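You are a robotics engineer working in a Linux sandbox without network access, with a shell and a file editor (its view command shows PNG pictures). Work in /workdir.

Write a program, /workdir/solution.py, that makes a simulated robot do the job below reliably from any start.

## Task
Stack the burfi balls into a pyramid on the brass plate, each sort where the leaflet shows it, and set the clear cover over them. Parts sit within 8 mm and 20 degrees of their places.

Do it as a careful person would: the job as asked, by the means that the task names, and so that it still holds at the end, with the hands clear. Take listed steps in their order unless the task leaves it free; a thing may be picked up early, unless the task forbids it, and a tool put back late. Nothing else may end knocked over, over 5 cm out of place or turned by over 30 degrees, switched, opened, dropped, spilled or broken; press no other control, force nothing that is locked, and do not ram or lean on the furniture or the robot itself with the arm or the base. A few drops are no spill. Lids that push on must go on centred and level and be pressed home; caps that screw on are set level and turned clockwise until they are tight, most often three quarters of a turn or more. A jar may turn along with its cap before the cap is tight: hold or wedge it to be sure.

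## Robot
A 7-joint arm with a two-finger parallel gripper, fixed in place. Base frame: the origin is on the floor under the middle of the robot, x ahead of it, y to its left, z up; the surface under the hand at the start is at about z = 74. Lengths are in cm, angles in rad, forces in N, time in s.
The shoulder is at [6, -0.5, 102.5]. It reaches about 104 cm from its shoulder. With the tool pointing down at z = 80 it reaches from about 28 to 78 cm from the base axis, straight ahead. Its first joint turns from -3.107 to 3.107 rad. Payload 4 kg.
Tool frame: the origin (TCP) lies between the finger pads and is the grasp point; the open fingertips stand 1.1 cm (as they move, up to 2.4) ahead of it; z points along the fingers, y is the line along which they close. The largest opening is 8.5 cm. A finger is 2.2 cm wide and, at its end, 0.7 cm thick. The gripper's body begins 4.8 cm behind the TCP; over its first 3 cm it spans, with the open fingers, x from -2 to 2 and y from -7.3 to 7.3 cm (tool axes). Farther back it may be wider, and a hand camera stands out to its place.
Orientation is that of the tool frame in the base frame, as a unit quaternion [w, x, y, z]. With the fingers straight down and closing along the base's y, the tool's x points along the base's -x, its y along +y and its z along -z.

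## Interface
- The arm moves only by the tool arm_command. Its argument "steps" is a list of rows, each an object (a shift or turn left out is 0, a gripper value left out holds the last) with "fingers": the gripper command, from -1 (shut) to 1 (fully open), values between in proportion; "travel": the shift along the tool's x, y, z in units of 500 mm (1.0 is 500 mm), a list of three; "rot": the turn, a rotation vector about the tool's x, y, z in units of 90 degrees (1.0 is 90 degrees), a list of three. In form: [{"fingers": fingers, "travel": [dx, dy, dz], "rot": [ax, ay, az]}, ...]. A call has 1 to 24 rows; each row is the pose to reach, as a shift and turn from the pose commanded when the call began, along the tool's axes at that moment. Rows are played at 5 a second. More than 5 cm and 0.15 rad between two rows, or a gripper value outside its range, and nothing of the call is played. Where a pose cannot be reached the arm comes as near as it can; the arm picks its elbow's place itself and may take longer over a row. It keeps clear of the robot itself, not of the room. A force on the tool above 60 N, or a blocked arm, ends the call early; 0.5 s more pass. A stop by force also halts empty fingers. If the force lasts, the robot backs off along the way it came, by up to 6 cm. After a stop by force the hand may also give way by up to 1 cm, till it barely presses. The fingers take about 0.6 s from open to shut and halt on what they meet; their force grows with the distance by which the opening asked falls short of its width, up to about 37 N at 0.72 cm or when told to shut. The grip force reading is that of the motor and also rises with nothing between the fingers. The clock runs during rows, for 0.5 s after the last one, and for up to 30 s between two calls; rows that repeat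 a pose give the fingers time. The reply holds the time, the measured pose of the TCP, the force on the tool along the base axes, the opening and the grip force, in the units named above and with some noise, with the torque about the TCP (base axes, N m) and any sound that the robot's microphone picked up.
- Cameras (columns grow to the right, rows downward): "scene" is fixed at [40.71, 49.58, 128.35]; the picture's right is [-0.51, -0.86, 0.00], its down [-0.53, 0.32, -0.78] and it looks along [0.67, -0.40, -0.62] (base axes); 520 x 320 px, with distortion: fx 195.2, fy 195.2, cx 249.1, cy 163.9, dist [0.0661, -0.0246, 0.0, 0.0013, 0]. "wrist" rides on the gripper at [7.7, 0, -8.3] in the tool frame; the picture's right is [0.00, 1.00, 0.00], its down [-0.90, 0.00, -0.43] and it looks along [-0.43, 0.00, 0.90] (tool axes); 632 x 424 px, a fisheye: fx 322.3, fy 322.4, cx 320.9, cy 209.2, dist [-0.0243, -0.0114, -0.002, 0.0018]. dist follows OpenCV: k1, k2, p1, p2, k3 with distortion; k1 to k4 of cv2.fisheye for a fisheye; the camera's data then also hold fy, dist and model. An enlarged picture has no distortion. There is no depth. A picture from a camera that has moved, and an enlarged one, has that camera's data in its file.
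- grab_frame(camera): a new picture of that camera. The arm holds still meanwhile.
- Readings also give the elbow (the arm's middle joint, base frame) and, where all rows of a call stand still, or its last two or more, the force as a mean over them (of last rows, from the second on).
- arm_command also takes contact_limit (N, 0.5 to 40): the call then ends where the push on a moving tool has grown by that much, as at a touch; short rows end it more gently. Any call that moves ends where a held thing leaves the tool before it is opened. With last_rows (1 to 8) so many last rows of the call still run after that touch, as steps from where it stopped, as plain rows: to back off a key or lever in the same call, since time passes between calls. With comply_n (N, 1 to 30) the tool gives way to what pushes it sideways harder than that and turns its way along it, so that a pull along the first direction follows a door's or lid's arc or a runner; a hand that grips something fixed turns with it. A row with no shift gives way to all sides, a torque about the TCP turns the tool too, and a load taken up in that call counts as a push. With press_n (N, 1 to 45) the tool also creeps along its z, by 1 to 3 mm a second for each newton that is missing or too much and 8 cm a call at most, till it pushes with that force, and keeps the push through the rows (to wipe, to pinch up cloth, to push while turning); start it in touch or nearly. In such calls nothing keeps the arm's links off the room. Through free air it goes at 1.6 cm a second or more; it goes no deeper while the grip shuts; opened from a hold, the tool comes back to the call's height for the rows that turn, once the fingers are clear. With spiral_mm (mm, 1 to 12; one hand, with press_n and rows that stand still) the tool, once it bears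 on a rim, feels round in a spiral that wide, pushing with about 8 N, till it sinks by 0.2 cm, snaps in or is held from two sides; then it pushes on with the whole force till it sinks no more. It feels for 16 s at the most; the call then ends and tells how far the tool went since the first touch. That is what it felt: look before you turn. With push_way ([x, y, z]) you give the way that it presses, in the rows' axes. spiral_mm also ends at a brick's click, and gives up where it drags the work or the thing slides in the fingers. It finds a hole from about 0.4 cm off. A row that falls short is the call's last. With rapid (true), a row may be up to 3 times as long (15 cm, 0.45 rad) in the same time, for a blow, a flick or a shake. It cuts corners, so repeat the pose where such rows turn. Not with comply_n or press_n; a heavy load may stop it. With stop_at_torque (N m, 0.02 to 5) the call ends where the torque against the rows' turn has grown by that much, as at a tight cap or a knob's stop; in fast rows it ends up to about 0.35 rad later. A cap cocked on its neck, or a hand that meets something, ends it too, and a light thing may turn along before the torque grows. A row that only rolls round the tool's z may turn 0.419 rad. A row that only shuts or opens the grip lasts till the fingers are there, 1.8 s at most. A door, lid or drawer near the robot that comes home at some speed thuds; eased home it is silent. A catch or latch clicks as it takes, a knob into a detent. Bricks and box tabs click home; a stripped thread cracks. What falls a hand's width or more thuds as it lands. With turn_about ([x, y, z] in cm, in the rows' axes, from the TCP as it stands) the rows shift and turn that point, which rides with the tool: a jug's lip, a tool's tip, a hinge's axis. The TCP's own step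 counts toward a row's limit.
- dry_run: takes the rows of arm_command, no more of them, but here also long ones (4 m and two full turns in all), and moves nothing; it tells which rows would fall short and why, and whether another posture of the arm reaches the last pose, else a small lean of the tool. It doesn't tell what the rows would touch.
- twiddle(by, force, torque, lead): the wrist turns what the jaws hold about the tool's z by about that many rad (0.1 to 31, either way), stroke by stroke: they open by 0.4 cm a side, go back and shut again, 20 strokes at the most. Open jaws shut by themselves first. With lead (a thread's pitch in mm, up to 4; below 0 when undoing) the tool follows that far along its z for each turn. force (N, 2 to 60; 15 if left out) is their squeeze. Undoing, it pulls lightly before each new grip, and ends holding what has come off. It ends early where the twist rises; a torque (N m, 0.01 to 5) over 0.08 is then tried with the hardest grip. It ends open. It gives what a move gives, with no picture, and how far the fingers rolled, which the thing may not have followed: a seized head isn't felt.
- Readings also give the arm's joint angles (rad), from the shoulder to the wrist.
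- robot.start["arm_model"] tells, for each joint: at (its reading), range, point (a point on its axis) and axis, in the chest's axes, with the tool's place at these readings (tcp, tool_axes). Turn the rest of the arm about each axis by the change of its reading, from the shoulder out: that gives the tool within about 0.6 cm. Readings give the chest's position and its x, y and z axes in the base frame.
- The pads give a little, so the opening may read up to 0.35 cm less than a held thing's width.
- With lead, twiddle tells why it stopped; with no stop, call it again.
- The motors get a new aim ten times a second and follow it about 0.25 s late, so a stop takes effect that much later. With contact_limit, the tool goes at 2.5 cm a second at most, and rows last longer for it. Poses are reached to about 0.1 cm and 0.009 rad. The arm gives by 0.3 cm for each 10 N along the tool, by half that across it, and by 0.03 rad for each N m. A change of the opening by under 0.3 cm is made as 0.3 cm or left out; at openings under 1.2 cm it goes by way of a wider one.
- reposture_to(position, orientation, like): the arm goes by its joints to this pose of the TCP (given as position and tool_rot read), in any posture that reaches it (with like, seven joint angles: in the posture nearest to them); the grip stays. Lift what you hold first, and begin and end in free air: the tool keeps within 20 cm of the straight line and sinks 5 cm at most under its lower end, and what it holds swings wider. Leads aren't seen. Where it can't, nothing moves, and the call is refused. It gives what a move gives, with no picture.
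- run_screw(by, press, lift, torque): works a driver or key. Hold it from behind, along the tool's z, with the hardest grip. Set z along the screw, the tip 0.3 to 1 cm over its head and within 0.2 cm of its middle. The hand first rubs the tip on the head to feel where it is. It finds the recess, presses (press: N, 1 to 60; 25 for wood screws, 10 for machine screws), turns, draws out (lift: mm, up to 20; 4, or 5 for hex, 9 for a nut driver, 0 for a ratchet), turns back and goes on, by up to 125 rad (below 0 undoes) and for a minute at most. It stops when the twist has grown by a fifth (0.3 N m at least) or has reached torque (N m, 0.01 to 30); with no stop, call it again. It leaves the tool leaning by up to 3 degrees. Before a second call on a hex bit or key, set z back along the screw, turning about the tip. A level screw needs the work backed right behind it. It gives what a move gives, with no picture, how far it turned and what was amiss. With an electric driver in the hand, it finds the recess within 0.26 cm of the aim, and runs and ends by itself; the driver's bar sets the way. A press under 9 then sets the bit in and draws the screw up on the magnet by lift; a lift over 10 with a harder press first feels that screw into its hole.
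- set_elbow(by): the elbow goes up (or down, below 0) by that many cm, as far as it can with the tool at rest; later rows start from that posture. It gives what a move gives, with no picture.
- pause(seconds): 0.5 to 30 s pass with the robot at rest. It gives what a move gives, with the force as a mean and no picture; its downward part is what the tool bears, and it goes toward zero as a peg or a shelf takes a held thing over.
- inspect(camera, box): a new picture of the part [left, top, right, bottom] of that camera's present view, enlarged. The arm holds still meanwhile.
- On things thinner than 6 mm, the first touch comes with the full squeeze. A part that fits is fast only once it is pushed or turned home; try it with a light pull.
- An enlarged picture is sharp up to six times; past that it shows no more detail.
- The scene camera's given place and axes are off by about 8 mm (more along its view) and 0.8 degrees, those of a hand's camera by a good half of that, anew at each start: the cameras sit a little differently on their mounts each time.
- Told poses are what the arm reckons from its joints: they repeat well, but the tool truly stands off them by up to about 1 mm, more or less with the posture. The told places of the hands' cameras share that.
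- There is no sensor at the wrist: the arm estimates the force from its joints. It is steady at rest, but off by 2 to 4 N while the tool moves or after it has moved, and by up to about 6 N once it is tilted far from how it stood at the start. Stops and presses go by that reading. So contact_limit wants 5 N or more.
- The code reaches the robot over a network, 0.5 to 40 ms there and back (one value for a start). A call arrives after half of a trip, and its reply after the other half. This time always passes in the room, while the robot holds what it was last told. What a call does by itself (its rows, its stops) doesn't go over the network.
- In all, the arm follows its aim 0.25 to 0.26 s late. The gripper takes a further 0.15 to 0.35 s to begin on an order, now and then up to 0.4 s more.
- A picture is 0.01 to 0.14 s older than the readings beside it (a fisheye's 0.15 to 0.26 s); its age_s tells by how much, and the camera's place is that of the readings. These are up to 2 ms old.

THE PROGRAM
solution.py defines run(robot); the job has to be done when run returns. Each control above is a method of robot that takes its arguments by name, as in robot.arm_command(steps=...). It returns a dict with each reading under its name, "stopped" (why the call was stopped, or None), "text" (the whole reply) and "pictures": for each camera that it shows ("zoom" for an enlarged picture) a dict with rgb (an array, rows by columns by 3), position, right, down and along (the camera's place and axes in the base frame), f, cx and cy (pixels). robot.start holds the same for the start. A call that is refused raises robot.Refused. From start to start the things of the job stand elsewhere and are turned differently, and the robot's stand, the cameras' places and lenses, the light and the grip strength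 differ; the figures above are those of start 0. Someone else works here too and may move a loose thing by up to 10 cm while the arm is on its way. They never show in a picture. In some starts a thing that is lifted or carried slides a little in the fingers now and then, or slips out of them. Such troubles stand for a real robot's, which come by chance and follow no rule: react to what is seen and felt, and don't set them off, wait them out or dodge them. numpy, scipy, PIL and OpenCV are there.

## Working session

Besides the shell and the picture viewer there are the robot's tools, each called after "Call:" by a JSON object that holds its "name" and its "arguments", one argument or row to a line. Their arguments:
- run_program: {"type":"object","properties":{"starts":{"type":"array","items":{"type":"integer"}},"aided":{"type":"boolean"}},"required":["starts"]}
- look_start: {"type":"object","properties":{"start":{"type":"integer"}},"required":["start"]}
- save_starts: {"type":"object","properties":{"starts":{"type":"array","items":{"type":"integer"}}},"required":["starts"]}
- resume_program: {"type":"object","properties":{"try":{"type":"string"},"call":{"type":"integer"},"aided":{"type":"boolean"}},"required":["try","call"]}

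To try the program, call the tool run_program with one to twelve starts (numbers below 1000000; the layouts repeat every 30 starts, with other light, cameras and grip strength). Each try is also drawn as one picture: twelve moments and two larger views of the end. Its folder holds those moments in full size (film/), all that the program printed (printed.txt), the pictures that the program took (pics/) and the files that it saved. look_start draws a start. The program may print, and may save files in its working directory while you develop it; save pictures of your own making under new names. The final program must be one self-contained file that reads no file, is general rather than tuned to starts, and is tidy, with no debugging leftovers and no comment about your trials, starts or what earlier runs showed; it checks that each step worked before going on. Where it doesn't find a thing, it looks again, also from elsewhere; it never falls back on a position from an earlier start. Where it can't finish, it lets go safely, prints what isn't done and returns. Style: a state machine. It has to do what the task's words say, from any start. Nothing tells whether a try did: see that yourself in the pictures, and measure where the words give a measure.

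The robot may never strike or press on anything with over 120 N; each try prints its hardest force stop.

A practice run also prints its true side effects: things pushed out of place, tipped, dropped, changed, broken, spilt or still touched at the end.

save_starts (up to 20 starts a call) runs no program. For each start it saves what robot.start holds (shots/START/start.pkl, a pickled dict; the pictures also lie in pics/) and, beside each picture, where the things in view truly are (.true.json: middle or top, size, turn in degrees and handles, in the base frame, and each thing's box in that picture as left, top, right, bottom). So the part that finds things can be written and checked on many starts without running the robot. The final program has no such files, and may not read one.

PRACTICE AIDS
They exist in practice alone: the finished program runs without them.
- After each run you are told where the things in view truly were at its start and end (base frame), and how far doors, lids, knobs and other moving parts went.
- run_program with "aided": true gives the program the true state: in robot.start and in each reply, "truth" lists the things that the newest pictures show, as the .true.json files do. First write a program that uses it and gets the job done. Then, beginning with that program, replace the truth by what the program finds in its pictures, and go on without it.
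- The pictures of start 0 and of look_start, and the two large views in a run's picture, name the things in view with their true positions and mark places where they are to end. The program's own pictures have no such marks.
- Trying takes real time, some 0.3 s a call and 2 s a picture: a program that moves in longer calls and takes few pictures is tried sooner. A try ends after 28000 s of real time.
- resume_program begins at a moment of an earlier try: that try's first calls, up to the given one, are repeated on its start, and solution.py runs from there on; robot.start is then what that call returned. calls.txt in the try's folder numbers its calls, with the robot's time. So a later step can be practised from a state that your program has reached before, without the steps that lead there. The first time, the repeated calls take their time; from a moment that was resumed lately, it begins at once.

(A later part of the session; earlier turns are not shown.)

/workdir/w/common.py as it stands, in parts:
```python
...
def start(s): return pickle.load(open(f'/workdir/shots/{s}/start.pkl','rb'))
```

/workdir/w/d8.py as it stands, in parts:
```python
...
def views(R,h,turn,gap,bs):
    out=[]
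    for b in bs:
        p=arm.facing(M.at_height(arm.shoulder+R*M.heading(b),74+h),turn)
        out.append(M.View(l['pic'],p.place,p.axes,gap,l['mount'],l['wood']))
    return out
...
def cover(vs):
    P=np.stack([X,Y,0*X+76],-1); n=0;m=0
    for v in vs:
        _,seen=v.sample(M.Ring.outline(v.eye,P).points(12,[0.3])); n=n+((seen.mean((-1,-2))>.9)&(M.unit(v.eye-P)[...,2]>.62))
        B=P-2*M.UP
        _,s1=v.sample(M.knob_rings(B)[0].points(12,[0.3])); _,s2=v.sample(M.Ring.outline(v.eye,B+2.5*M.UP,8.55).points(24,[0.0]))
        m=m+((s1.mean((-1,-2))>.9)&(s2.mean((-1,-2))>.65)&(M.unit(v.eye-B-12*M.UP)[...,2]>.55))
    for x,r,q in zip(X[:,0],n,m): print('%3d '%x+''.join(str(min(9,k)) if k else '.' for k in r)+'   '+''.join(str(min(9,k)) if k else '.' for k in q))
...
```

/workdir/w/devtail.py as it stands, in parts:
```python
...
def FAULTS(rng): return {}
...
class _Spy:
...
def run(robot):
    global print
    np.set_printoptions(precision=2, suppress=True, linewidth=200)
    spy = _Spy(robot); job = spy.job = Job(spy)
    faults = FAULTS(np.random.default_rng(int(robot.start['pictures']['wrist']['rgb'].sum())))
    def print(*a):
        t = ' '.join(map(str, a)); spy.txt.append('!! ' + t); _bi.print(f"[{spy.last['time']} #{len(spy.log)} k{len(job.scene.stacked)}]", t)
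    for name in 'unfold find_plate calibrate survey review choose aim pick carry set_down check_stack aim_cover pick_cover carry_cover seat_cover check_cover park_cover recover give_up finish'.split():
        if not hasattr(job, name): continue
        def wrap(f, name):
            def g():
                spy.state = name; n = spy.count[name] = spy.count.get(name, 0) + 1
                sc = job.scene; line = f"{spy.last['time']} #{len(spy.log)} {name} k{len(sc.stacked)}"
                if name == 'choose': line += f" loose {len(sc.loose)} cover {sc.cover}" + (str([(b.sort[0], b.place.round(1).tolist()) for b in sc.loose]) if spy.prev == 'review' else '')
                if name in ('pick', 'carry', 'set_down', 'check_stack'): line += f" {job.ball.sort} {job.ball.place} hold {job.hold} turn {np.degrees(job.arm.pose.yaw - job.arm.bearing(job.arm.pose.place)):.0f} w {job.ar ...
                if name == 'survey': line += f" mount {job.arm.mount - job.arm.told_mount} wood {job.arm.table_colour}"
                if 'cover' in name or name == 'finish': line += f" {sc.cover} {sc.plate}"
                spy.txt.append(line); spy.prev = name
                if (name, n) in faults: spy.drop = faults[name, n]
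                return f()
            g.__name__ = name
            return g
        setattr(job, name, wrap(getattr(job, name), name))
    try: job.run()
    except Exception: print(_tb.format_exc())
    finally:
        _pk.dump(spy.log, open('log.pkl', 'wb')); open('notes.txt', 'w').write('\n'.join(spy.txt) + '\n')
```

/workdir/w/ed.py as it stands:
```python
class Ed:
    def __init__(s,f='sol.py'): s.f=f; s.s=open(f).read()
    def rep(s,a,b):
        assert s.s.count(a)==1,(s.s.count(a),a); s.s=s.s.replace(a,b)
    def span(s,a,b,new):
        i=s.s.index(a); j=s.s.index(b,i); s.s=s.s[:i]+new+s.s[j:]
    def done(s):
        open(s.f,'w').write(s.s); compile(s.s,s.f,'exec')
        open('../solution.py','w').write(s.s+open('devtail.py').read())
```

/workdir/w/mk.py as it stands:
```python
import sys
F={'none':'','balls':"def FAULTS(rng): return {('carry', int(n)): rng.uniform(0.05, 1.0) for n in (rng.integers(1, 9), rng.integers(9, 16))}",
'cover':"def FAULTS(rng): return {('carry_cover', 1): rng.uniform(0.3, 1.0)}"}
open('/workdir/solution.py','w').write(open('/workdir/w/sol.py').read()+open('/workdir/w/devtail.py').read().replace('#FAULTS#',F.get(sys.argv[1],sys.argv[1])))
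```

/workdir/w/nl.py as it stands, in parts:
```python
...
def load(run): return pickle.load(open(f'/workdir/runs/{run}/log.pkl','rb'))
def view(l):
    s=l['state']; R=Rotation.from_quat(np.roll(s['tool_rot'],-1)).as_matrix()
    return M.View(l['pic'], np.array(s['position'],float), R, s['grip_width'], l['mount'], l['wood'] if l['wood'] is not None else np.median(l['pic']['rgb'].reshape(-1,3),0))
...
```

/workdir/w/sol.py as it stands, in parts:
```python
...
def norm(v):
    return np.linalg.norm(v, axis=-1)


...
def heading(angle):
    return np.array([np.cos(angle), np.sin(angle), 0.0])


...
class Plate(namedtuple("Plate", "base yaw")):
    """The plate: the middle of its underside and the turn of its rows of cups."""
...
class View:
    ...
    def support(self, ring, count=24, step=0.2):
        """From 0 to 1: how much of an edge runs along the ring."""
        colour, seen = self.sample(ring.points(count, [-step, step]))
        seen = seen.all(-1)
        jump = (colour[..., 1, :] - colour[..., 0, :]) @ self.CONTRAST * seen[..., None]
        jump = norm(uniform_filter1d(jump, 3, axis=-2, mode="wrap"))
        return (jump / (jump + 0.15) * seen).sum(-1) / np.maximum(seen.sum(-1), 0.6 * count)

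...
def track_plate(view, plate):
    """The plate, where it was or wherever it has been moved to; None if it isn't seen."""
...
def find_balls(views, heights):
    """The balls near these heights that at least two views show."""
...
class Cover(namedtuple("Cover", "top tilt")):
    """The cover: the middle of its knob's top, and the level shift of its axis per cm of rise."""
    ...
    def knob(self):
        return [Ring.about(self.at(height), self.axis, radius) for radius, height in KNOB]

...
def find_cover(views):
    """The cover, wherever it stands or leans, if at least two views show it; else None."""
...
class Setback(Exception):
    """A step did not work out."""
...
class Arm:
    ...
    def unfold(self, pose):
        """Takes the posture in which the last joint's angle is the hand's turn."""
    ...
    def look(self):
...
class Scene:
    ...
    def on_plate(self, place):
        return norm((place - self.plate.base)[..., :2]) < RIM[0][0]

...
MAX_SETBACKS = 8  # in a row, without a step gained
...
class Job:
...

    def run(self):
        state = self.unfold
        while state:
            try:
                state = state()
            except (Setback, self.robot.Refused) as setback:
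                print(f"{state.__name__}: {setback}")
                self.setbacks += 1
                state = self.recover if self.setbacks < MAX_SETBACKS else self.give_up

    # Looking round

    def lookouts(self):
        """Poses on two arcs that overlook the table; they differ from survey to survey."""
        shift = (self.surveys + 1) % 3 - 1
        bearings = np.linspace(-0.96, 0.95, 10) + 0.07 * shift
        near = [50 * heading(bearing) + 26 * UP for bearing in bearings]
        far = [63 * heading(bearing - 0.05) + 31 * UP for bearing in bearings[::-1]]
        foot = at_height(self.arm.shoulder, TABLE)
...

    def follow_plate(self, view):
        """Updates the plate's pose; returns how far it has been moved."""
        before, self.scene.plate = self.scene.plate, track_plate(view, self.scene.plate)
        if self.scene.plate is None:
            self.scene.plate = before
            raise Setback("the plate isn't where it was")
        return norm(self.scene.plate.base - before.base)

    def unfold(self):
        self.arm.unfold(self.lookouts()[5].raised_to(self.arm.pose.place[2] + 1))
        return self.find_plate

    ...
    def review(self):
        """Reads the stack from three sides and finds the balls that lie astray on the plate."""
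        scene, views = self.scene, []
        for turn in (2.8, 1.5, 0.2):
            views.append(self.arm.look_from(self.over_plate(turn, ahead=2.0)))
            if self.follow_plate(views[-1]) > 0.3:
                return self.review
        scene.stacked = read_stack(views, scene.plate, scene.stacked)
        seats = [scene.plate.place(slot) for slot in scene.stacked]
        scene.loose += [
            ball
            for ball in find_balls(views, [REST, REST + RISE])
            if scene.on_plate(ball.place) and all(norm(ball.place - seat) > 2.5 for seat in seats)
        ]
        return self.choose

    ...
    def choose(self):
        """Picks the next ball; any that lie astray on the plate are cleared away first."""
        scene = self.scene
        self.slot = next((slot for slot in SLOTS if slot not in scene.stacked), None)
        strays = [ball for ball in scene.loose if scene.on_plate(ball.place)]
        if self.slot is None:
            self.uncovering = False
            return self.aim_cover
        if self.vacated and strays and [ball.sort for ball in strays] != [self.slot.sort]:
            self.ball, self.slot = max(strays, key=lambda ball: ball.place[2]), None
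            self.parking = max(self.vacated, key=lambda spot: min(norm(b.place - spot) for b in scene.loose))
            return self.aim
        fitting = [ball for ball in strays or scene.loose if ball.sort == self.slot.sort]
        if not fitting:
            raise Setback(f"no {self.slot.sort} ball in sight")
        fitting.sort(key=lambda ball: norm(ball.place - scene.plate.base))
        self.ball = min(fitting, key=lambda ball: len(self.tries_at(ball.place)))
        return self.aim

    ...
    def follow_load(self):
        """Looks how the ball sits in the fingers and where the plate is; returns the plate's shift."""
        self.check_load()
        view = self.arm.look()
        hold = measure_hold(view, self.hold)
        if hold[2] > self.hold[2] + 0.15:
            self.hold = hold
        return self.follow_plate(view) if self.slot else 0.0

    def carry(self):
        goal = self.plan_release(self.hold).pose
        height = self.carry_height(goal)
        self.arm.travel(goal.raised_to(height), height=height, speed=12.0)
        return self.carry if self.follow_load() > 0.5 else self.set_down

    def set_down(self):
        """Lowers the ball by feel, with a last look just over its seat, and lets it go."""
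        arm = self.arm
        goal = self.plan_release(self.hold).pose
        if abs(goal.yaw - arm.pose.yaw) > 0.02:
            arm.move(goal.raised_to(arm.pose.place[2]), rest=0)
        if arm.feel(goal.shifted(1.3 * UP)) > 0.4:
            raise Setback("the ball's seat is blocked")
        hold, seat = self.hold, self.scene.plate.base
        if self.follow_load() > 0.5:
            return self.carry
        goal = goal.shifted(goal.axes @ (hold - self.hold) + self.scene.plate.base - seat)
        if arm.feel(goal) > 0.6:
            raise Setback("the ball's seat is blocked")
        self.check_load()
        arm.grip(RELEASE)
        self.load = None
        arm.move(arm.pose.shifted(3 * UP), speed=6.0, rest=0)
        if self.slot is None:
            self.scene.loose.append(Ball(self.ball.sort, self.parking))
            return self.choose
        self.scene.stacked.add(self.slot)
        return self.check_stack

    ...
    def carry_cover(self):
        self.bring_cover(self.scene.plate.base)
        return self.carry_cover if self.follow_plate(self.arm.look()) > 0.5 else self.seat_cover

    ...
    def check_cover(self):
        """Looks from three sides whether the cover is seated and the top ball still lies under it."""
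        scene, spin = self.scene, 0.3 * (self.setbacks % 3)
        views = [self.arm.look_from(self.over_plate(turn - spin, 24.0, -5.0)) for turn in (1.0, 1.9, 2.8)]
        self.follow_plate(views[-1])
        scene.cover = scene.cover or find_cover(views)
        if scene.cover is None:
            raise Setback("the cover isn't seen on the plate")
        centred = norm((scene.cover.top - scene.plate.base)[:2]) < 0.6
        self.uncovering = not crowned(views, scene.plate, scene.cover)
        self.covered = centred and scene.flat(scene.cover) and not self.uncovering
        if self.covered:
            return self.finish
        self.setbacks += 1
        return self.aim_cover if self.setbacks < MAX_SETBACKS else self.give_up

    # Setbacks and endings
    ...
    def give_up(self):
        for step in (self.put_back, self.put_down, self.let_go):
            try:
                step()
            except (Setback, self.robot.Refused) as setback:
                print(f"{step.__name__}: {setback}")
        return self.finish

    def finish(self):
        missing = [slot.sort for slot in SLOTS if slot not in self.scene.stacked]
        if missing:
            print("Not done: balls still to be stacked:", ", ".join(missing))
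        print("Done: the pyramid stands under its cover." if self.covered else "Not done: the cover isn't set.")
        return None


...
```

```bash
cd /workdir/w && python - <<'EOF'
from ed import Ed
e=Ed()
e.span('''    def run(self):
        state = self.unfold''','''    # Looking round''','''    def run(self):
        state = self.unfold
        while state != self.finish:
            try:
                state = state() if self.setbacks < MAX_SETBACKS else self.give_up()
            except (Setback, self.robot.Refused) as setback:
                print(f"{state.__name__}: {setback}")
                self.setbacks += 1
                state = self.recover
        self.finish()

''')
e.span('''    def follow_plate(self, view):''','''    def unfold(self):
        self.arm.unfold''','''    def follow_plate(self, view):
        """Updates the plate's pose; returns whether it has been moved."""
        plate = track_plate(view, self.scene.plate)
        if plate is None:
            raise Setback("the plate isn't where it was")
        moved = norm(plate.base - self.scene.plate.base) > 0.4
        self.scene.plate = plate
        self.setbacks += int(moved)
        return moved

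''')
e.rep("if self.follow_plate(views[-1]) > 0.3:","if self.follow_plate(views[-1]):")
e.rep('''"""Looks how the ball sits in the fingers and where the plate is; returns the plate's shift."""''','''"""Looks how the ball sits in the fingers; returns whether the plate has been moved."""''')
e.rep("return self.follow_plate(view) if self.slot else 0.0","return self.slot is not None and self.follow_plate(view)")
e.rep("return self.carry if self.follow_load() > 0.5 else","return self.carry if self.follow_load() else")
e.rep("if self.follow_load() > 0.5:","if self.follow_load():")
e.rep("self.follow_plate(self.arm.look()) > 0.5 else","self.follow_plate(self.arm.look()) else")
e.rep('''        return self.aim_cover if self.setbacks < MAX_SETBACKS else self.give_up
''','''        return self.aim_cover
''')
e.rep('''        print("Done: the pyramid stands under its cover." if self.covered else "Not done: the cover isn't set.")
        return None
''','''        print("Done: the pyramid is covered." if self.covered else "Not done: the cover isn't set.")
''')
e.done()
s=open('devtail.py').read()
s=s.replace('''                if (name, n) in faults: spy.drop = faults[name, n]
                return f()
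''','''                fault = faults.get((name, n))
                if isinstance(fault, str): print('INJECT', fault, name, n)
                if fault == 'plate': sc.plate = Plate(sc.plate.base + rng.uniform(2, 9) * heading(rng.uniform(1.6, 4.7)), sc.plate.yaw + rng.uniform(-.3, .3))
                elif fault == 'wrong':
                    r = f(); job.ball = next(b for b in sc.loose if b.sort != job.slot.sort and not sc.on_plate(b.place)); return r
                elif fault == 'crown':
                    real = globals()['crowned']; globals()['crowned'] = lambda *a: False
                    try: return f()
                    finally: globals()['crowned'] = real
                elif fault is not None: spy.drop = fault
                return f()
''').replace("    faults = FAULTS(np.random.default_rng(int(robot.start['pictures']['wrist']['rgb'].sum())))","    rng = np.random.default_rng(int(robot.start['pictures']['wrist']['rgb'].sum())); faults = FAULTS(rng)")
open('devtail.py','w').write(s)
EOF
python - <<'EOF'
import sys; sys.path.insert(0,'/workdir/w')
from nl import *
L=load('014_start70'); v=view(L[3]); print(v.support(M.Cover(np.zeros((0,3)),M.NO_TILT).knob()[0],12,.25))
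v.image[...,:3]=1; print(M.find_cover([v,v]), M.find_balls([v,v],[76.]), M.track_plate(v,M.Plate(*L[3]['plate'])))
EOF
python mk.py "def FAULTS(rng): return {('choose', int(rng.integers(2, 13))): 'wrong', ('carry', int(rng.integers(1, 16))): 'plate', ('check_cover', 1): 'crown', ('carry', int(rng.integers(1, 16))): rng.uniform(.5, 1)}"
```

```text
[]
None [] None
```

Call:
{"name": "run_program", "arguments": {
  "starts": [90,91,92,93,94,95,96,97,66],
  "aided": true
}}

```text
start 90: the program ran to its end; ended at 1128 s after 683 calls; force stops 0; side effects: none; picture: runs/015_start90/film.png
truly, at the start (base frame, cm): brass plate middle [57.1, 5.5, 74.8], turned -90.0 degrees; peanut burfi ball middle [56.6, 35.8, 76.0], turned 102.0 degrees; peanut burfi ball middle [62.1, 36.7, 76.0], turned 54.0 degrees; peanut burfi ball middle [68.1, 37.2, 76.0], turned -66.0 degrees; peanut burfi ball middle [57.2, 29.7, 76.0], turned 1.0 degrees; peanut burfi ball middle [63.3, 30.7, 76.0], turned -121.0 degrees; sesame burfi ball middle [53.8, -12.1, 76.0], turned -92.0 degrees; sesame burfi ball middle [55.6, -17.5, 76.0], turned 83.0 degrees; sesame burfi ball middle [62.1, -18.3, 76.0], turned 19.0 degrees; sesame burfi ball middle [65.6, -13.8, 76.0], turned -45.0 degrees; peanut burfi ball middle [69.0, 31.0, 76.0], turned 94.0 degrees; peanut burfi ball middle [57.5, 23.9, 76.0], turned 116.0 degrees; peanut burfi ball middle [63.9, 24.8, 76.0], turned -61.0 degrees; peanut burfi ball middle [69.9, 25.2, 76.0], turned -2.0 degrees; coconut burfi ball middle [59.7, -12.9, 76.0], turned -171.0 degrees; clear cover middle [52.4, -41.9, 80.1], turned -159.0 degrees
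truly, at the end (base frame, cm): brass plate middle [57.1, 5.5, 74.8], turned -90.0 degrees; peanut burfi ball middle [55.3, 3.7, 77.9], turned 16.0 degrees; peanut burfi ball middle [58.9, 3.6, 77.9], turned 7.0 degrees; peanut burfi ball middle [55.4, 7.2, 78.0], turned -120.0 degrees; peanut burfi ball middle [53.5, 5.5, 76.0], turned -30.0 degrees; peanut burfi ball middle [57.1, 1.8, 76.0], turned 169.0 degrees; sesame burfi ball middle [60.8, 9.0, 76.0], turned 162.0 degrees; sesame burfi ball middle [60.7, 1.8, 76.0], turned 28.0 degrees; sesame burfi ball middle [53.5, 1.9, 76.0], turned -85.0 degrees; sesame burfi ball middle [53.6, 9.1, 76.0], turned -63.0 degrees; peanut burfi ball middle [58.9, 7.2, 78.0], turned 66.0 degrees; peanut burfi ball middle [57.1, 5.4, 76.0], turned 54.0 degrees; peanut burfi ball middle [60.7, 5.4, 76.0], turned -90.0 degrees; peanut burfi ball middle [57.2, 9.0, 76.0], turned -69.0 degrees; coconut burfi ball middle [57.1, 5.3, 79.9], turned 129.0 degrees; clear cover middle [57.1, 5.4, 80.5], turned -111.0 degrees
[157.6 #41 k2] INJECT wrong choose 3
[184.3 #47 k3] check_stack: the stack doesn't look as it should
[276.9 #74 k2] INJECT plate carry 4
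[417.1 #105 k6] set_down: the ball's seat is blocked
[614.4 #151 k9] set_down: the ball's seat is blocked
[724.3 #178 k9] carry: FAULT at [61.41, 12.93, 82.84]
[973.9 #237 k14] INJECT crown check_cover 1
[1128.0 #275 k14] Done: the pyramid is covered.

start 91: the program ran to its end; ended at 1129 s after 667 calls; force stops 0; side effects: none; picture: runs/015_start91/film.png
truly, at the start (base frame, cm): brass plate middle [59.8, -1.5, 74.8], turned -95.0 degrees; peanut burfi ball middle [55.0, 32.7, 76.0], turned 64.0 degrees; peanut burfi ball middle [59.9, 30.1, 76.0], turned 17.0 degrees; peanut burfi ball middle [65.0, 26.9, 76.0], turned -104.0 degrees; peanut burfi ball middle [51.7, 27.5, 76.0], turned -37.0 degrees; peanut burfi ball middle [57.2, 24.6, 76.0], turned -158.0 degrees; sesame burfi ball middle [55.5, -19.9, 76.0], turned -96.0 degrees; sesame burfi ball middle [56.8, -25.4, 76.0], turned 79.0 degrees; sesame burfi ball middle [63.3, -26.7, 76.0], turned 14.0 degrees; sesame burfi ball middle [67.1, -22.5, 76.0], turned -49.0 degrees; peanut burfi ball middle [61.9, 21.4, 76.0], turned 56.0 degrees; peanut burfi ball middle [48.4, 22.7, 76.0], turned 79.0 degrees; peanut burfi ball middle [54.1, 19.6, 76.0], turned -98.0 degrees; peanut burfi ball middle [59.1, 16.3, 76.0], turned -39.0 degrees; coconut burfi ball middle [61.4, -21.1, 76.0], turned -175.0 degrees; clear cover middle [54.7, -49.7, 80.1], turned -143.0 degrees
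truly, at the end (base frame, cm): brass plate middle [59.8, -1.5, 74.8], turned -95.0 degrees; peanut burfi ball middle [58.2, 0.4, 77.9], turned 13.0 degrees; peanut burfi ball middle [61.5, -3.4, 77.9], turned -34.0 degrees; peanut burfi ball middle [61.7, 0.2, 78.0], turned 161.0 degrees; peanut burfi ball middle [57.9, -3.2, 77.9], turned -133.0 degrees; peanut burfi ball middle [60.1, 2.1, 76.0], turned 137.0 degrees; sesame burfi ball middle [63.7, 1.8, 76.0], turned 162.0 degrees; sesame burfi ball middle [56.5, 2.4, 76.0], turned 72.0 degrees; sesame burfi ball middle [55.9, -4.8, 76.0], turned -89.0 degrees; sesame burfi ball middle [63.1, -5.4, 76.0], turned -65.0 degrees; peanut burfi ball middle [56.2, -1.2, 76.0], turned 25.0 degrees; peanut burfi ball middle [59.5, -5.1, 76.0], turned 12.0 degrees; peanut burfi ball middle [63.4, -1.8, 76.0], turned -148.0 degrees; coconut burfi ball middle [59.8, -1.5, 79.9], turned 10.0 degrees; clear cover middle [59.7, -1.6, 80.5], turned -100.0 degrees; steel tray middle [56.9, 24.7, 74.6], turned -121.0 degrees
[150.6 #38 k1] carry: FAULT at [63.38, -1.84, 82.69]
[254.0 #66 k2] set_down: the ball's seat is blocked
[392.9 #99 k3] INJECT plate carry 5
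[548.5 #133 k9] INJECT wrong choose 11
[574.6 #139 k10] check_stack: the stack doesn't look as it should
[702.9 #173 k7] set_down: the ball's seat is blocked
[972.0 #232 k14] INJECT crown check_cover 1
[1129.3 #270 k14] Done: the pyramid is covered.

start 92: the program ran to its end; ended at 782 s after 474 calls; force stops 0; side effects: none; picture: runs/015_start92/film.png
truly, at the start (base frame, cm): brass plate middle [57.9, -7.6, 74.8], turned -88.0 degrees; peanut burfi ball middle [57.7, 26.3, 76.0], turned 92.0 degrees; peanut burfi ball middle [63.3, 26.3, 76.0], turned 45.0 degrees; peanut burfi ball middle [69.2, 25.8, 76.0], turned -76.0 degrees; peanut burfi ball middle [57.3, 20.2, 76.0], turned -9.0 degrees; peanut burfi ball middle [63.5, 20.1, 76.0], turned -130.0 degrees; sesame burfi ball middle [56.8, -23.8, 76.0], turned -86.0 degrees; sesame burfi ball middle [59.0, -29.0, 76.0], turned 88.0 degrees; sesame burfi ball middle [65.6, -29.2, 76.0], turned 24.0 degrees; sesame burfi ball middle [68.6, -24.3, 76.0], turned -39.0 degrees; peanut burfi ball middle [69.1, 19.6, 76.0], turned 84.0 degrees; peanut burfi ball middle [56.6, 14.4, 76.0], turned 107.0 degrees; peanut burfi ball middle [63.1, 14.3, 76.0], turned -70.0 degrees; peanut burfi ball middle [69.0, 13.7, 76.0], turned -11.0 degrees; coconut burfi ball middle [62.7, -24.0, 76.0], turned -165.0 degrees; clear cover middle [60.4, -50.1, 80.1], turned 87.0 degrees
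truly, at the end (base frame, cm): brass plate middle [57.9, -7.6, 74.8], turned -88.0 degrees; peanut burfi ball middle [56.2, -9.4, 78.0], turned 3.0 degrees; peanut burfi ball middle [59.8, -9.3, 78.0], turned 2.0 degrees; peanut burfi ball middle [56.0, -5.8, 78.0], turned -119.0 degrees; peanut burfi ball middle [57.7, -4.0, 76.0], turned -76.0 degrees; peanut burfi ball middle [58.0, -11.2, 76.0], turned 144.0 degrees; sesame burfi ball middle [61.3, -3.8, 76.0], turned -178.0 degrees; sesame burfi ball middle [54.2, -4.1, 76.0], turned 88.0 degrees; sesame burfi ball middle [54.4, -11.3, 76.0], turned -103.0 degrees; sesame burfi ball middle [61.6, -11.0, 76.0], turned -48.0 degrees; peanut burfi ball middle [59.6, -5.7, 77.9], turned -3.0 degrees; peanut burfi ball middle [57.9, -7.6, 76.0], turned 37.0 degrees; peanut burfi ball middle [61.5, -7.5, 76.0], turned -93.0 degrees; peanut burfi ball middle [54.3, -7.7, 76.0], turned -34.0 degrees; coconut burfi ball middle [57.9, -7.6, 79.9], turned 146.0 degrees; clear cover middle [56.5, -48.6, 80.1], turned 87.0 degrees
[188.3 #47 k3] INJECT wrong choose 4
[216.6 #53 k4] check_stack: the stack doesn't look as it should
[360.0 #91 k4] INJECT plate carry 7
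[368.7 #92 k4] carry: FAULT at [58.14, -11.18, 82.74]
[733.2 #175 k14] INJECT crown check_cover 1
[764.8 #182 k14] park_cover: a pose is out of reach
[765.8 #182 k14] recover: a pose is out of reach
[767.0 #182 k14] recover: a pose is out of reach
[768.1 #182 k14] recover: a pose is out of reach
[769.2 #182 k14] recover: a pose is out of reach
[770.3 #182 k14] recover: a pose is out of reach
[772.0 #182 k14] recover: a pose is out of reach
[772.9 #182 k14] put_back: a pose is out of reach
[781.7 #182 k14] Not done: the cover isn't set.

start 93: the program ran to its end; ended at 919 s after 557 calls; force stops 0; side effects: none; picture: runs/015_start93/film.png
truly, at the start (base frame, cm): brass plate middle [71.2, 13.4, 74.8], turned -173.0 degrees; peanut burfi ball middle [60.9, 43.8, 76.0], turned 93.0 degrees; peanut burfi ball middle [66.4, 43.9, 76.0], turned 46.0 degrees; peanut burfi ball middle [72.4, 43.6, 76.0], turned -75.0 degrees; peanut burfi ball middle [60.6, 37.7, 76.0], turned -8.0 degrees; peanut burfi ball middle [66.8, 37.8, 76.0], turned -129.0 degrees; sesame burfi ball middle [57.1, -4.4, 76.0], turned -93.0 degrees; sesame burfi ball middle [58.7, -9.8, 76.0], turned 82.0 degrees; sesame burfi ball middle [65.2, -10.8, 76.0], turned 17.0 degrees; sesame burfi ball middle [68.8, -6.3, 76.0], turned -46.0 degrees; peanut burfi ball middle [72.4, 37.3, 76.0], turned 85.0 degrees; peanut burfi ball middle [60.0, 31.9, 76.0], turned 108.0 degrees; peanut burfi ball middle [66.5, 31.9, 76.0], turned -69.0 degrees; peanut burfi ball middle [72.5, 31.4, 76.0], turned -10.0 degrees; coconut burfi ball middle [63.0, -5.3, 76.0], turned -172.0 degrees; clear cover middle [64.9, -31.0, 80.1], turned -33.0 degrees
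truly, at the end (base frame, cm): brass plate middle [71.2, 13.4, 74.8], turned -173.0 degrees; peanut burfi ball middle [69.3, 15.0, 78.0], turned 57.0 degrees; peanut burfi ball middle [73.3, 11.8, 78.0], turned -18.0 degrees; peanut burfi ball middle [69.7, 11.4, 78.0], turned -143.0 degrees; peanut burfi ball middle [72.9, 15.4, 77.9], turned -92.0 degrees; peanut burfi ball middle [71.7, 9.8, 76.0], turned 179.0 degrees; sesame burfi ball middle [67.2, 16.5, 76.0], turned -113.0 degrees; sesame burfi ball middle [68.1, 9.4, 76.0], turned -22.0 degrees; sesame burfi ball middle [74.4, 17.4, 76.0], turned -140.0 degrees; sesame burfi ball middle [75.2, 10.2, 76.0], turned -58.0 degrees; peanut burfi ball middle [70.8, 17.0, 76.0], turned 13.0 degrees; peanut burfi ball middle [67.6, 12.9, 76.0], turned 99.0 degrees; peanut burfi ball middle [74.8, 13.8, 76.0], turned -92.0 degrees; coconut burfi ball middle [71.3, 13.4, 79.9], turned 129.0 degrees; clear cover middle [71.3, 13.4, 80.5], turned 7.0 degrees; steel tray middle [66.5, 37.8, 74.6], turned -92.0 degrees
[155.1 #41 k2] INJECT wrong choose 3
[182.6 #47 k3] check_stack: the stack doesn't look as it should
[304.4 #79 k2] carry: FAULT at [65.8, 17.58, 82.6]
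[651.6 #160 k11] INJECT plate carry 15
[761.8 #181 k14] INJECT crown check_cover 1
[918.5 #219 k14] Done: the pyramid is covered.

start 94: the program ran to its end; ended at 822 s after 492 calls; force stops 0; side effects: none; picture: runs/015_start94/film.png
truly, at the start (base frame, cm): brass plate middle [59.1, -1.5, 74.8], turned -100.0 degrees; peanut burfi ball middle [53.8, 31.0, 76.0], turned 91.0 degrees; peanut burfi ball middle [59.4, 30.9, 76.0], turned 44.0 degrees; peanut burfi ball middle [65.4, 30.4, 76.0], turned -77.0 degrees; peanut burfi ball middle [53.3, 24.9, 76.0], turned -10.0 degrees; peanut burfi ball middle [59.5, 24.8, 76.0], turned -131.0 degrees; sesame burfi ball middle [50.2, -19.5, 76.0], turned -100.0 degrees; sesame burfi ball middle [51.1, -25.1, 76.0], turned 75.0 degrees; sesame burfi ball middle [57.5, -26.8, 76.0], turned 11.0 degrees; sesame burfi ball middle [61.6, -22.8, 76.0], turned -53.0 degrees; peanut burfi ball middle [65.1, 24.2, 76.0], turned 83.0 degrees; peanut burfi ball middle [52.5, 19.2, 76.0], turned 106.0 degrees; peanut burfi ball middle [59.0, 18.9, 76.0], turned -71.0 degrees; peanut burfi ball middle [65.0, 18.3, 76.0], turned -12.0 degrees; coconut burfi ball middle [55.9, -21.1, 76.0], turned -179.0 degrees; clear cover middle [59.6, -46.7, 80.1], turned -174.0 degrees
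truly, at the end (base frame, cm): brass plate middle [59.1, -1.5, 74.8], turned -100.0 degrees; peanut burfi ball middle [57.7, 0.6, 78.0], turned 39.0 degrees; peanut burfi ball middle [57.0, -3.0, 78.0], turned -55.0 degrees; peanut burfi ball middle [60.5, -3.6, 78.0], turned -132.0 degrees; peanut burfi ball middle [61.2, -0.1, 78.0], turned -113.0 degrees; sesame burfi ball middle [63.3, 1.4, 76.0], turned 154.0 degrees; sesame burfi ball middle [54.9, -4.4, 76.0], turned -25.0 degrees; sesame burfi ball middle [62.0, -5.7, 76.0], turned -65.0 degrees; sesame burfi ball middle [56.2, 2.7, 76.0], turned -71.0 degrees; peanut burfi ball middle [58.4, -5.1, 76.0], turned 3.0 degrees; peanut burfi ball middle [55.6, -0.9, 76.0], turned 102.0 degrees; peanut burfi ball middle [62.7, -2.2, 76.0], turned -52.0 degrees; coconut burfi ball middle [59.0, -1.5, 80.0], turned 124.0 degrees; clear cover middle [59.7, -46.6, 80.1], turned -173.0 degrees; steel tray middle [55.1, -23.4, 74.6], turned -106.0 degrees
[112.9 #32 k0] INJECT plate carry 1
[171.6 #45 k2] carry: FAULT at [54.78, 3.9, 82.76]
[254.0 #69 k2] INJECT wrong choose 4
[284.4 #75 k3] check_stack: the stack doesn't look as it should
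[766.8 #181 k14] INJECT crown check_cover 1
[801.5 #188 k14] park_cover: a pose is out of reach
[802.4 #188 k14] recover: a pose is out of reach
[803.4 #188 k14] recover: a pose is out of reach
[804.6 #188 k14] recover: a pose is out of reach
[805.9 #188 k14] recover: a pose is out of reach
[807.8 #188 k14] recover: a pose is out of reach
[809.0 #188 k14] recover: a pose is out of reach
[820.2 #188 k14] put_back: a pose is out of reach
[822.4 #188 k14] Not done: the cover isn't set.

start 95: the program ran to its end; ended at 901 s after 534 calls; force stops 0; side effects: none; picture: runs/015_start95/film.png
truly, at the start (base frame, cm): brass plate middle [48.4, 4.0, 74.8], turned 94.0 degrees; peanut burfi ball middle [54.0, 33.6, 76.0], turned 104.0 degrees; peanut burfi ball middle [59.4, 34.7, 76.0], turned 56.0 degrees; peanut burfi ball middle [65.4, 35.5, 76.0], turned -64.0 degrees; peanut burfi ball middle [54.8, 27.5, 76.0], turned 3.0 degrees; peanut burfi ball middle [60.8, 28.7, 76.0], turned -119.0 degrees; sesame burfi ball middle [46.3, -16.0, 76.0], turned -71.0 degrees; sesame burfi ball middle [49.8, -20.4, 76.0], turned 104.0 degrees; sesame burfi ball middle [56.2, -18.8, 76.0], turned 40.0 degrees; sesame burfi ball middle [57.8, -13.3, 76.0], turned -24.0 degrees; peanut burfi ball middle [66.5, 29.3, 76.0], turned 96.0 degrees; peanut burfi ball middle [55.2, 21.7, 76.0], turned 118.0 degrees; peanut burfi ball middle [61.6, 22.9, 76.0], turned -59.0 degrees; peanut burfi ball middle [67.6, 23.5, 76.0], turned 0.0 degrees; coconut burfi ball middle [52.0, -14.6, 76.0], turned -150.0 degrees; clear cover middle [56.6, -42.6, 80.1], turned -143.0 degrees
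truly, at the end (base frame, cm): brass plate middle [48.4, 4.0, 74.8], turned 94.0 degrees; peanut burfi ball middle [50.1, 6.0, 77.9], turned 21.0 degrees; peanut burfi ball middle [50.3, 2.4, 77.9], turned 10.0 degrees; peanut burfi ball middle [46.5, 5.7, 78.0], turned -106.0 degrees; peanut burfi ball middle [44.8, 3.7, 76.0], turned -20.0 degrees; peanut burfi ball middle [48.7, 0.4, 76.0], turned -179.0 degrees; sesame burfi ball middle [52.3, 0.7, 76.0], turned -84.0 degrees; sesame burfi ball middle [45.1, 0.2, 76.0], turned 12.0 degrees; sesame burfi ball middle [44.6, 7.4, 76.0], turned 35.0 degrees; sesame burfi ball middle [51.8, 7.9, 76.0], turned -124.0 degrees; peanut burfi ball middle [46.8, 2.1, 77.9], turned 15.0 degrees; peanut burfi ball middle [48.4, 4.0, 76.0], turned 57.0 degrees; peanut burfi ball middle [52.0, 4.3, 76.0], turned -81.0 degrees; peanut burfi ball middle [48.2, 7.7, 76.0], turned -51.0 degrees; coconut burfi ball middle [48.5, 4.1, 79.9], turned 136.0 degrees; clear cover middle [48.5, 4.0, 80.5], turned -95.0 degrees
[288.4 #68 k6] carry: FAULT at [52.55, 0.43, 82.59]
[397.7 #98 k8] INJECT wrong choose 9
[425.1 #104 k9] check_stack: the stack doesn't look as it should
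[633.9 #154 k11] INJECT plate carry 14
[742.6 #175 k14] INJECT crown check_cover 1
[900.7 #213 k14] Done: the pyramid is covered.

start 96: the program ran to its end; ended at 803 s after 489 calls; force stops 0; side effects: none; picture: runs/015_start96/film.png
truly, at the start (base frame, cm): brass plate middle [60.0, -1.9, 74.8], turned 171.0 degrees; peanut burfi ball middle [56.8, 29.1, 76.0], turned 97.0 degrees; peanut burfi ball middle [62.3, 29.6, 76.0], turned 49.0 degrees; peanut burfi ball middle [68.3, 29.7, 76.0], turned -71.0 degrees; peanut burfi ball middle [56.8, 23.0, 76.0], turned -4.0 degrees; peanut burfi ball middle [63.0, 23.5, 76.0], turned -125.0 degrees; sesame burfi ball middle [58.6, -20.2, 76.0], turned -84.0 degrees; sesame burfi ball middle [61.1, -25.3, 76.0], turned 91.0 degrees; sesame burfi ball middle [67.7, -25.2, 76.0], turned 27.0 degrees; sesame burfi ball middle [70.5, -20.2, 76.0], turned -37.0 degrees; peanut burfi ball middle [68.7, 23.4, 76.0], turned 89.0 degrees; peanut burfi ball middle [56.6, 17.2, 76.0], turned 111.0 degrees; peanut burfi ball middle [63.1, 17.6, 76.0], turned -65.0 degrees; peanut burfi ball middle [69.1, 17.5, 76.0], turned -7.0 degrees; coconut burfi ball middle [64.6, -20.2, 76.0], turned -163.0 degrees; clear cover middle [73.2, -44.3, 80.1], turned 120.0 degrees
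truly, at the end (base frame, cm): brass plate middle [60.0, -1.9, 74.8], turned 171.0 degrees; peanut burfi ball middle [57.9, -3.4, 77.9], turned 0.0 degrees; peanut burfi ball middle [61.4, -4.0, 77.9], turned -12.0 degrees; peanut burfi ball middle [58.5, 0.2, 77.9], turned -132.0 degrees; peanut burfi ball middle [60.6, 1.7, 76.0], turned -81.0 degrees; peanut burfi ball middle [59.4, -5.5, 76.0], turned 163.0 degrees; sesame burfi ball middle [64.2, 1.1, 76.0], turned 171.0 degrees; sesame burfi ball middle [63.0, -6.1, 76.0], turned 17.0 degrees; sesame burfi ball middle [55.8, -4.9, 76.0], turned -79.0 degrees; sesame burfi ball middle [57.0, 2.3, 76.0], turned -59.0 degrees; peanut burfi ball middle [62.1, -0.4, 77.9], turned -52.0 degrees; peanut burfi ball middle [63.6, -2.5, 76.0], turned -104.0 degrees; peanut burfi ball middle [56.4, -1.3, 76.0], turned -45.0 degrees; coconut burfi ball middle [60.0, -1.9, 79.9], turned 133.0 degrees; clear cover middle [60.9, -43.9, 80.1], turned 114.0 degrees; steel tray middle [64.4, -22.6, 74.6], turned -90.0 degrees
[156.8 #41 k2] INJECT wrong choose 3
[183.9 #47 k3] check_stack: the stack doesn't look as it should
[495.6 #121 k9] carry: FAULT at [64.06, 6.55, 83.01]
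[645.8 #160 k11] INJECT plate carry 15
[753.9 #181 k14] INJECT crown check_cover 1
[786.6 #188 k14] park_cover: a pose is out of reach
[787.6 #188 k14] recover: a pose is out of reach
[788.8 #188 k14] recover: a pose is out of reach
[789.8 #188 k14] recover: a pose is out of reach
[790.8 #188 k14] recover: a pose is out of reach
[791.8 #188 k14] recover: a pose is out of reach
[792.8 #188 k14] recover: a pose is out of reach
[793.8 #188 k14] put_back: a pose is out of reach
[802.8 #188 k14] Not done: the cover isn't set.

start 97: the program ran to its end; ended at 1434 s after 856 calls; force stops 0; side effects: none; picture: runs/015_start97/film.png
truly, at the start (base frame, cm): brass plate middle [66.3, 13.5, 74.8], turned -77.0 degrees; peanut burfi ball middle [52.8, 46.0, 76.0], turned 90.0 degrees; peanut burfi ball middle [58.4, 45.8, 76.0], turned 43.0 degrees; peanut burfi ball middle [64.4, 45.2, 76.0], turned -78.0 degrees; peanut burfi ball middle [52.2, 39.9, 76.0], turned -11.0 degrees; peanut burfi ball middle [58.4, 39.7, 76.0], turned -132.0 degrees; sesame burfi ball middle [59.1, -4.4, 76.0], turned -83.0 degrees; sesame burfi ball middle [61.6, -9.5, 76.0], turned 92.0 degrees; sesame burfi ball middle [68.2, -9.2, 76.0], turned 28.0 degrees; sesame burfi ball middle [71.0, -4.2, 76.0], turned -36.0 degrees; peanut burfi ball middle [64.0, 38.9, 76.0], turned 82.0 degrees; peanut burfi ball middle [51.3, 34.2, 76.0], turned 105.0 degrees; peanut burfi ball middle [57.8, 33.8, 76.0], turned -72.0 degrees; peanut burfi ball middle [63.7, 33.0, 76.0], turned -13.0 degrees; coconut burfi ball middle [65.0, -4.2, 76.0], turned -162.0 degrees; clear cover middle [65.8, -28.7, 80.1], turned 51.0 degrees
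truly, at the end (base frame, cm): brass plate middle [66.3, 13.5, 74.8], turned -77.0 degrees; peanut burfi ball middle [64.1, 14.9, 78.0], turned 56.0 degrees; peanut burfi ball middle [68.5, 12.2, 77.9], turned 14.0 degrees; peanut burfi ball middle [64.9, 11.4, 78.0], turned -179.0 degrees; peanut burfi ball middle [67.6, 15.7, 78.0], turned -125.0 degrees; peanut burfi ball middle [67.1, 10.0, 76.0], turned 175.0 degrees; sesame burfi ball middle [70.6, 10.8, 76.0], turned -97.0 degrees; sesame burfi ball middle [62.0, 16.3, 76.0], turned 84.0 degrees; sesame burfi ball middle [63.6, 9.3, 76.0], turned -7.0 degrees; sesame burfi ball middle [69.1, 17.8, 76.0], turned -137.0 degrees; peanut burfi ball middle [62.8, 12.8, 76.0], turned 69.0 degrees; peanut burfi ball middle [65.5, 17.0, 76.0], turned 57.0 degrees; peanut burfi ball middle [69.8, 14.4, 76.0], turned -91.0 degrees; coconut burfi ball middle [66.3, 13.5, 79.9], turned 142.0 degrees; clear cover middle [66.3, 13.6, 80.5], turned 89.0 degrees; leaflet middle [91.0, 13.0, 87.3], turned -92.0 degrees
[292.7 #71 k7] INJECT wrong choose 8
[320.7 #77 k8] check_stack: the stack doesn't look as it should
[422.5 #105 k7] set_down: the ball's seat is blocked
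[531.7 #132 k7] pick: the ball isn't between the fingers
[628.3 #159 k7] INJECT plate carry 10
[633.5 #160 k7] carry: the plate isn't where it was
[749.1 #188 k7] set_down: the ball's seat is blocked
[864.6 #216 k7] set_down: the ball's seat is blocked
[997.8 #248 k7] carry: FAULT at [61.67, 16.6, 82.65]
[1277.2 #313 k14] INJECT crown check_cover 1
[1434.4 #351 k14] Done: the pyramid is covered.

start 66: the program ran to its end; ended at 785 s after 472 calls; force stops 0; side effects: none; picture: runs/015_start66/film.png
truly, at the start (base frame, cm): brass plate middle [60.0, -1.9, 74.8], turned 171.0 degrees; peanut burfi ball middle [56.8, 29.1, 76.0], turned 97.0 degrees; peanut burfi ball middle [62.3, 29.6, 76.0], turned 49.0 degrees; peanut burfi ball middle [68.3, 29.7, 76.0], turned -71.0 degrees; peanut burfi ball middle [56.8, 23.0, 76.0], turned -4.0 degrees; peanut burfi ball middle [63.0, 23.5, 76.0], turned -125.0 degrees; sesame burfi ball middle [58.6, -20.2, 76.0], turned -84.0 degrees; sesame burfi ball middle [61.1, -25.3, 76.0], turned 91.0 degrees; sesame burfi ball middle [67.7, -25.2, 76.0], turned 27.0 degrees; sesame burfi ball middle [70.5, -20.2, 76.0], turned -37.0 degrees; peanut burfi ball middle [68.7, 23.4, 76.0], turned 89.0 degrees; peanut burfi ball middle [56.6, 17.2, 76.0], turned 111.0 degrees; peanut burfi ball middle [63.1, 17.6, 76.0], turned -65.0 degrees; peanut burfi ball middle [69.1, 17.5, 76.0], turned -7.0 degrees; coconut burfi ball middle [64.6, -20.1, 76.0], turned -163.0 degrees; clear cover middle [73.2, -44.2, 80.1], turned 120.0 degrees
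truly, at the end (base frame, cm): brass plate middle [60.0, -1.9, 74.8], turned 171.0 degrees; peanut burfi ball middle [57.9, -3.4, 77.9], turned -2.0 degrees; peanut burfi ball middle [61.5, -4.0, 77.9], turned -13.0 degrees; peanut burfi ball middle [58.5, 0.2, 78.0], turned -126.0 degrees; peanut burfi ball middle [60.6, 1.7, 76.0], turned -79.0 degrees; peanut burfi ball middle [59.4, -5.5, 76.0], turned 163.0 degrees; sesame burfi ball middle [64.1, 1.1, 76.0], turned 167.0 degrees; sesame burfi ball middle [55.9, -4.9, 76.0], turned 14.0 degrees; sesame burfi ball middle [63.0, -6.0, 76.0], turned -13.0 degrees; sesame burfi ball middle [57.0, 2.3, 76.0], turned -58.0 degrees; peanut burfi ball middle [62.1, -0.4, 77.9], turned -11.0 degrees; peanut burfi ball middle [63.6, -2.5, 76.0], turned -99.0 degrees; peanut burfi ball middle [56.5, -1.3, 76.0], turned -42.0 degrees; coconut burfi ball middle [60.0, -1.9, 79.8], turned 133.0 degrees; clear cover middle [61.1, -43.5, 80.1], turned 114.0 degrees; steel tray middle [64.4, -22.6, 74.6], turned -90.0 degrees
[120.3 #32 k0] INJECT plate carry 1
[189.6 #48 k3] INJECT wrong choose 4
[217.9 #54 k4] check_stack: the stack doesn't look as it should
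[477.1 #116 k8] carry: FAULT at [55.39, -5.15, 82.71]
[735.2 #175 k14] INJECT crown check_cover 1
[769.0 #182 k14] park_cover: a pose is out of reach
[770.0 #182 k14] recover: a pose is out of reach
[771.0 #182 k14] recover: a pose is out of reach
[772.2 #182 k14] recover: a pose is out of reach
[773.3 #182 k14] recover: a pose is out of reach
[774.3 #182 k14] recover: a pose is out of reach
[775.5 #182 k14] recover: a pose is out of reach
[776.5 #182 k14] put_back: a pose is out of reach
[785.3 #182 k14] Not done: the cover isn't set.
```

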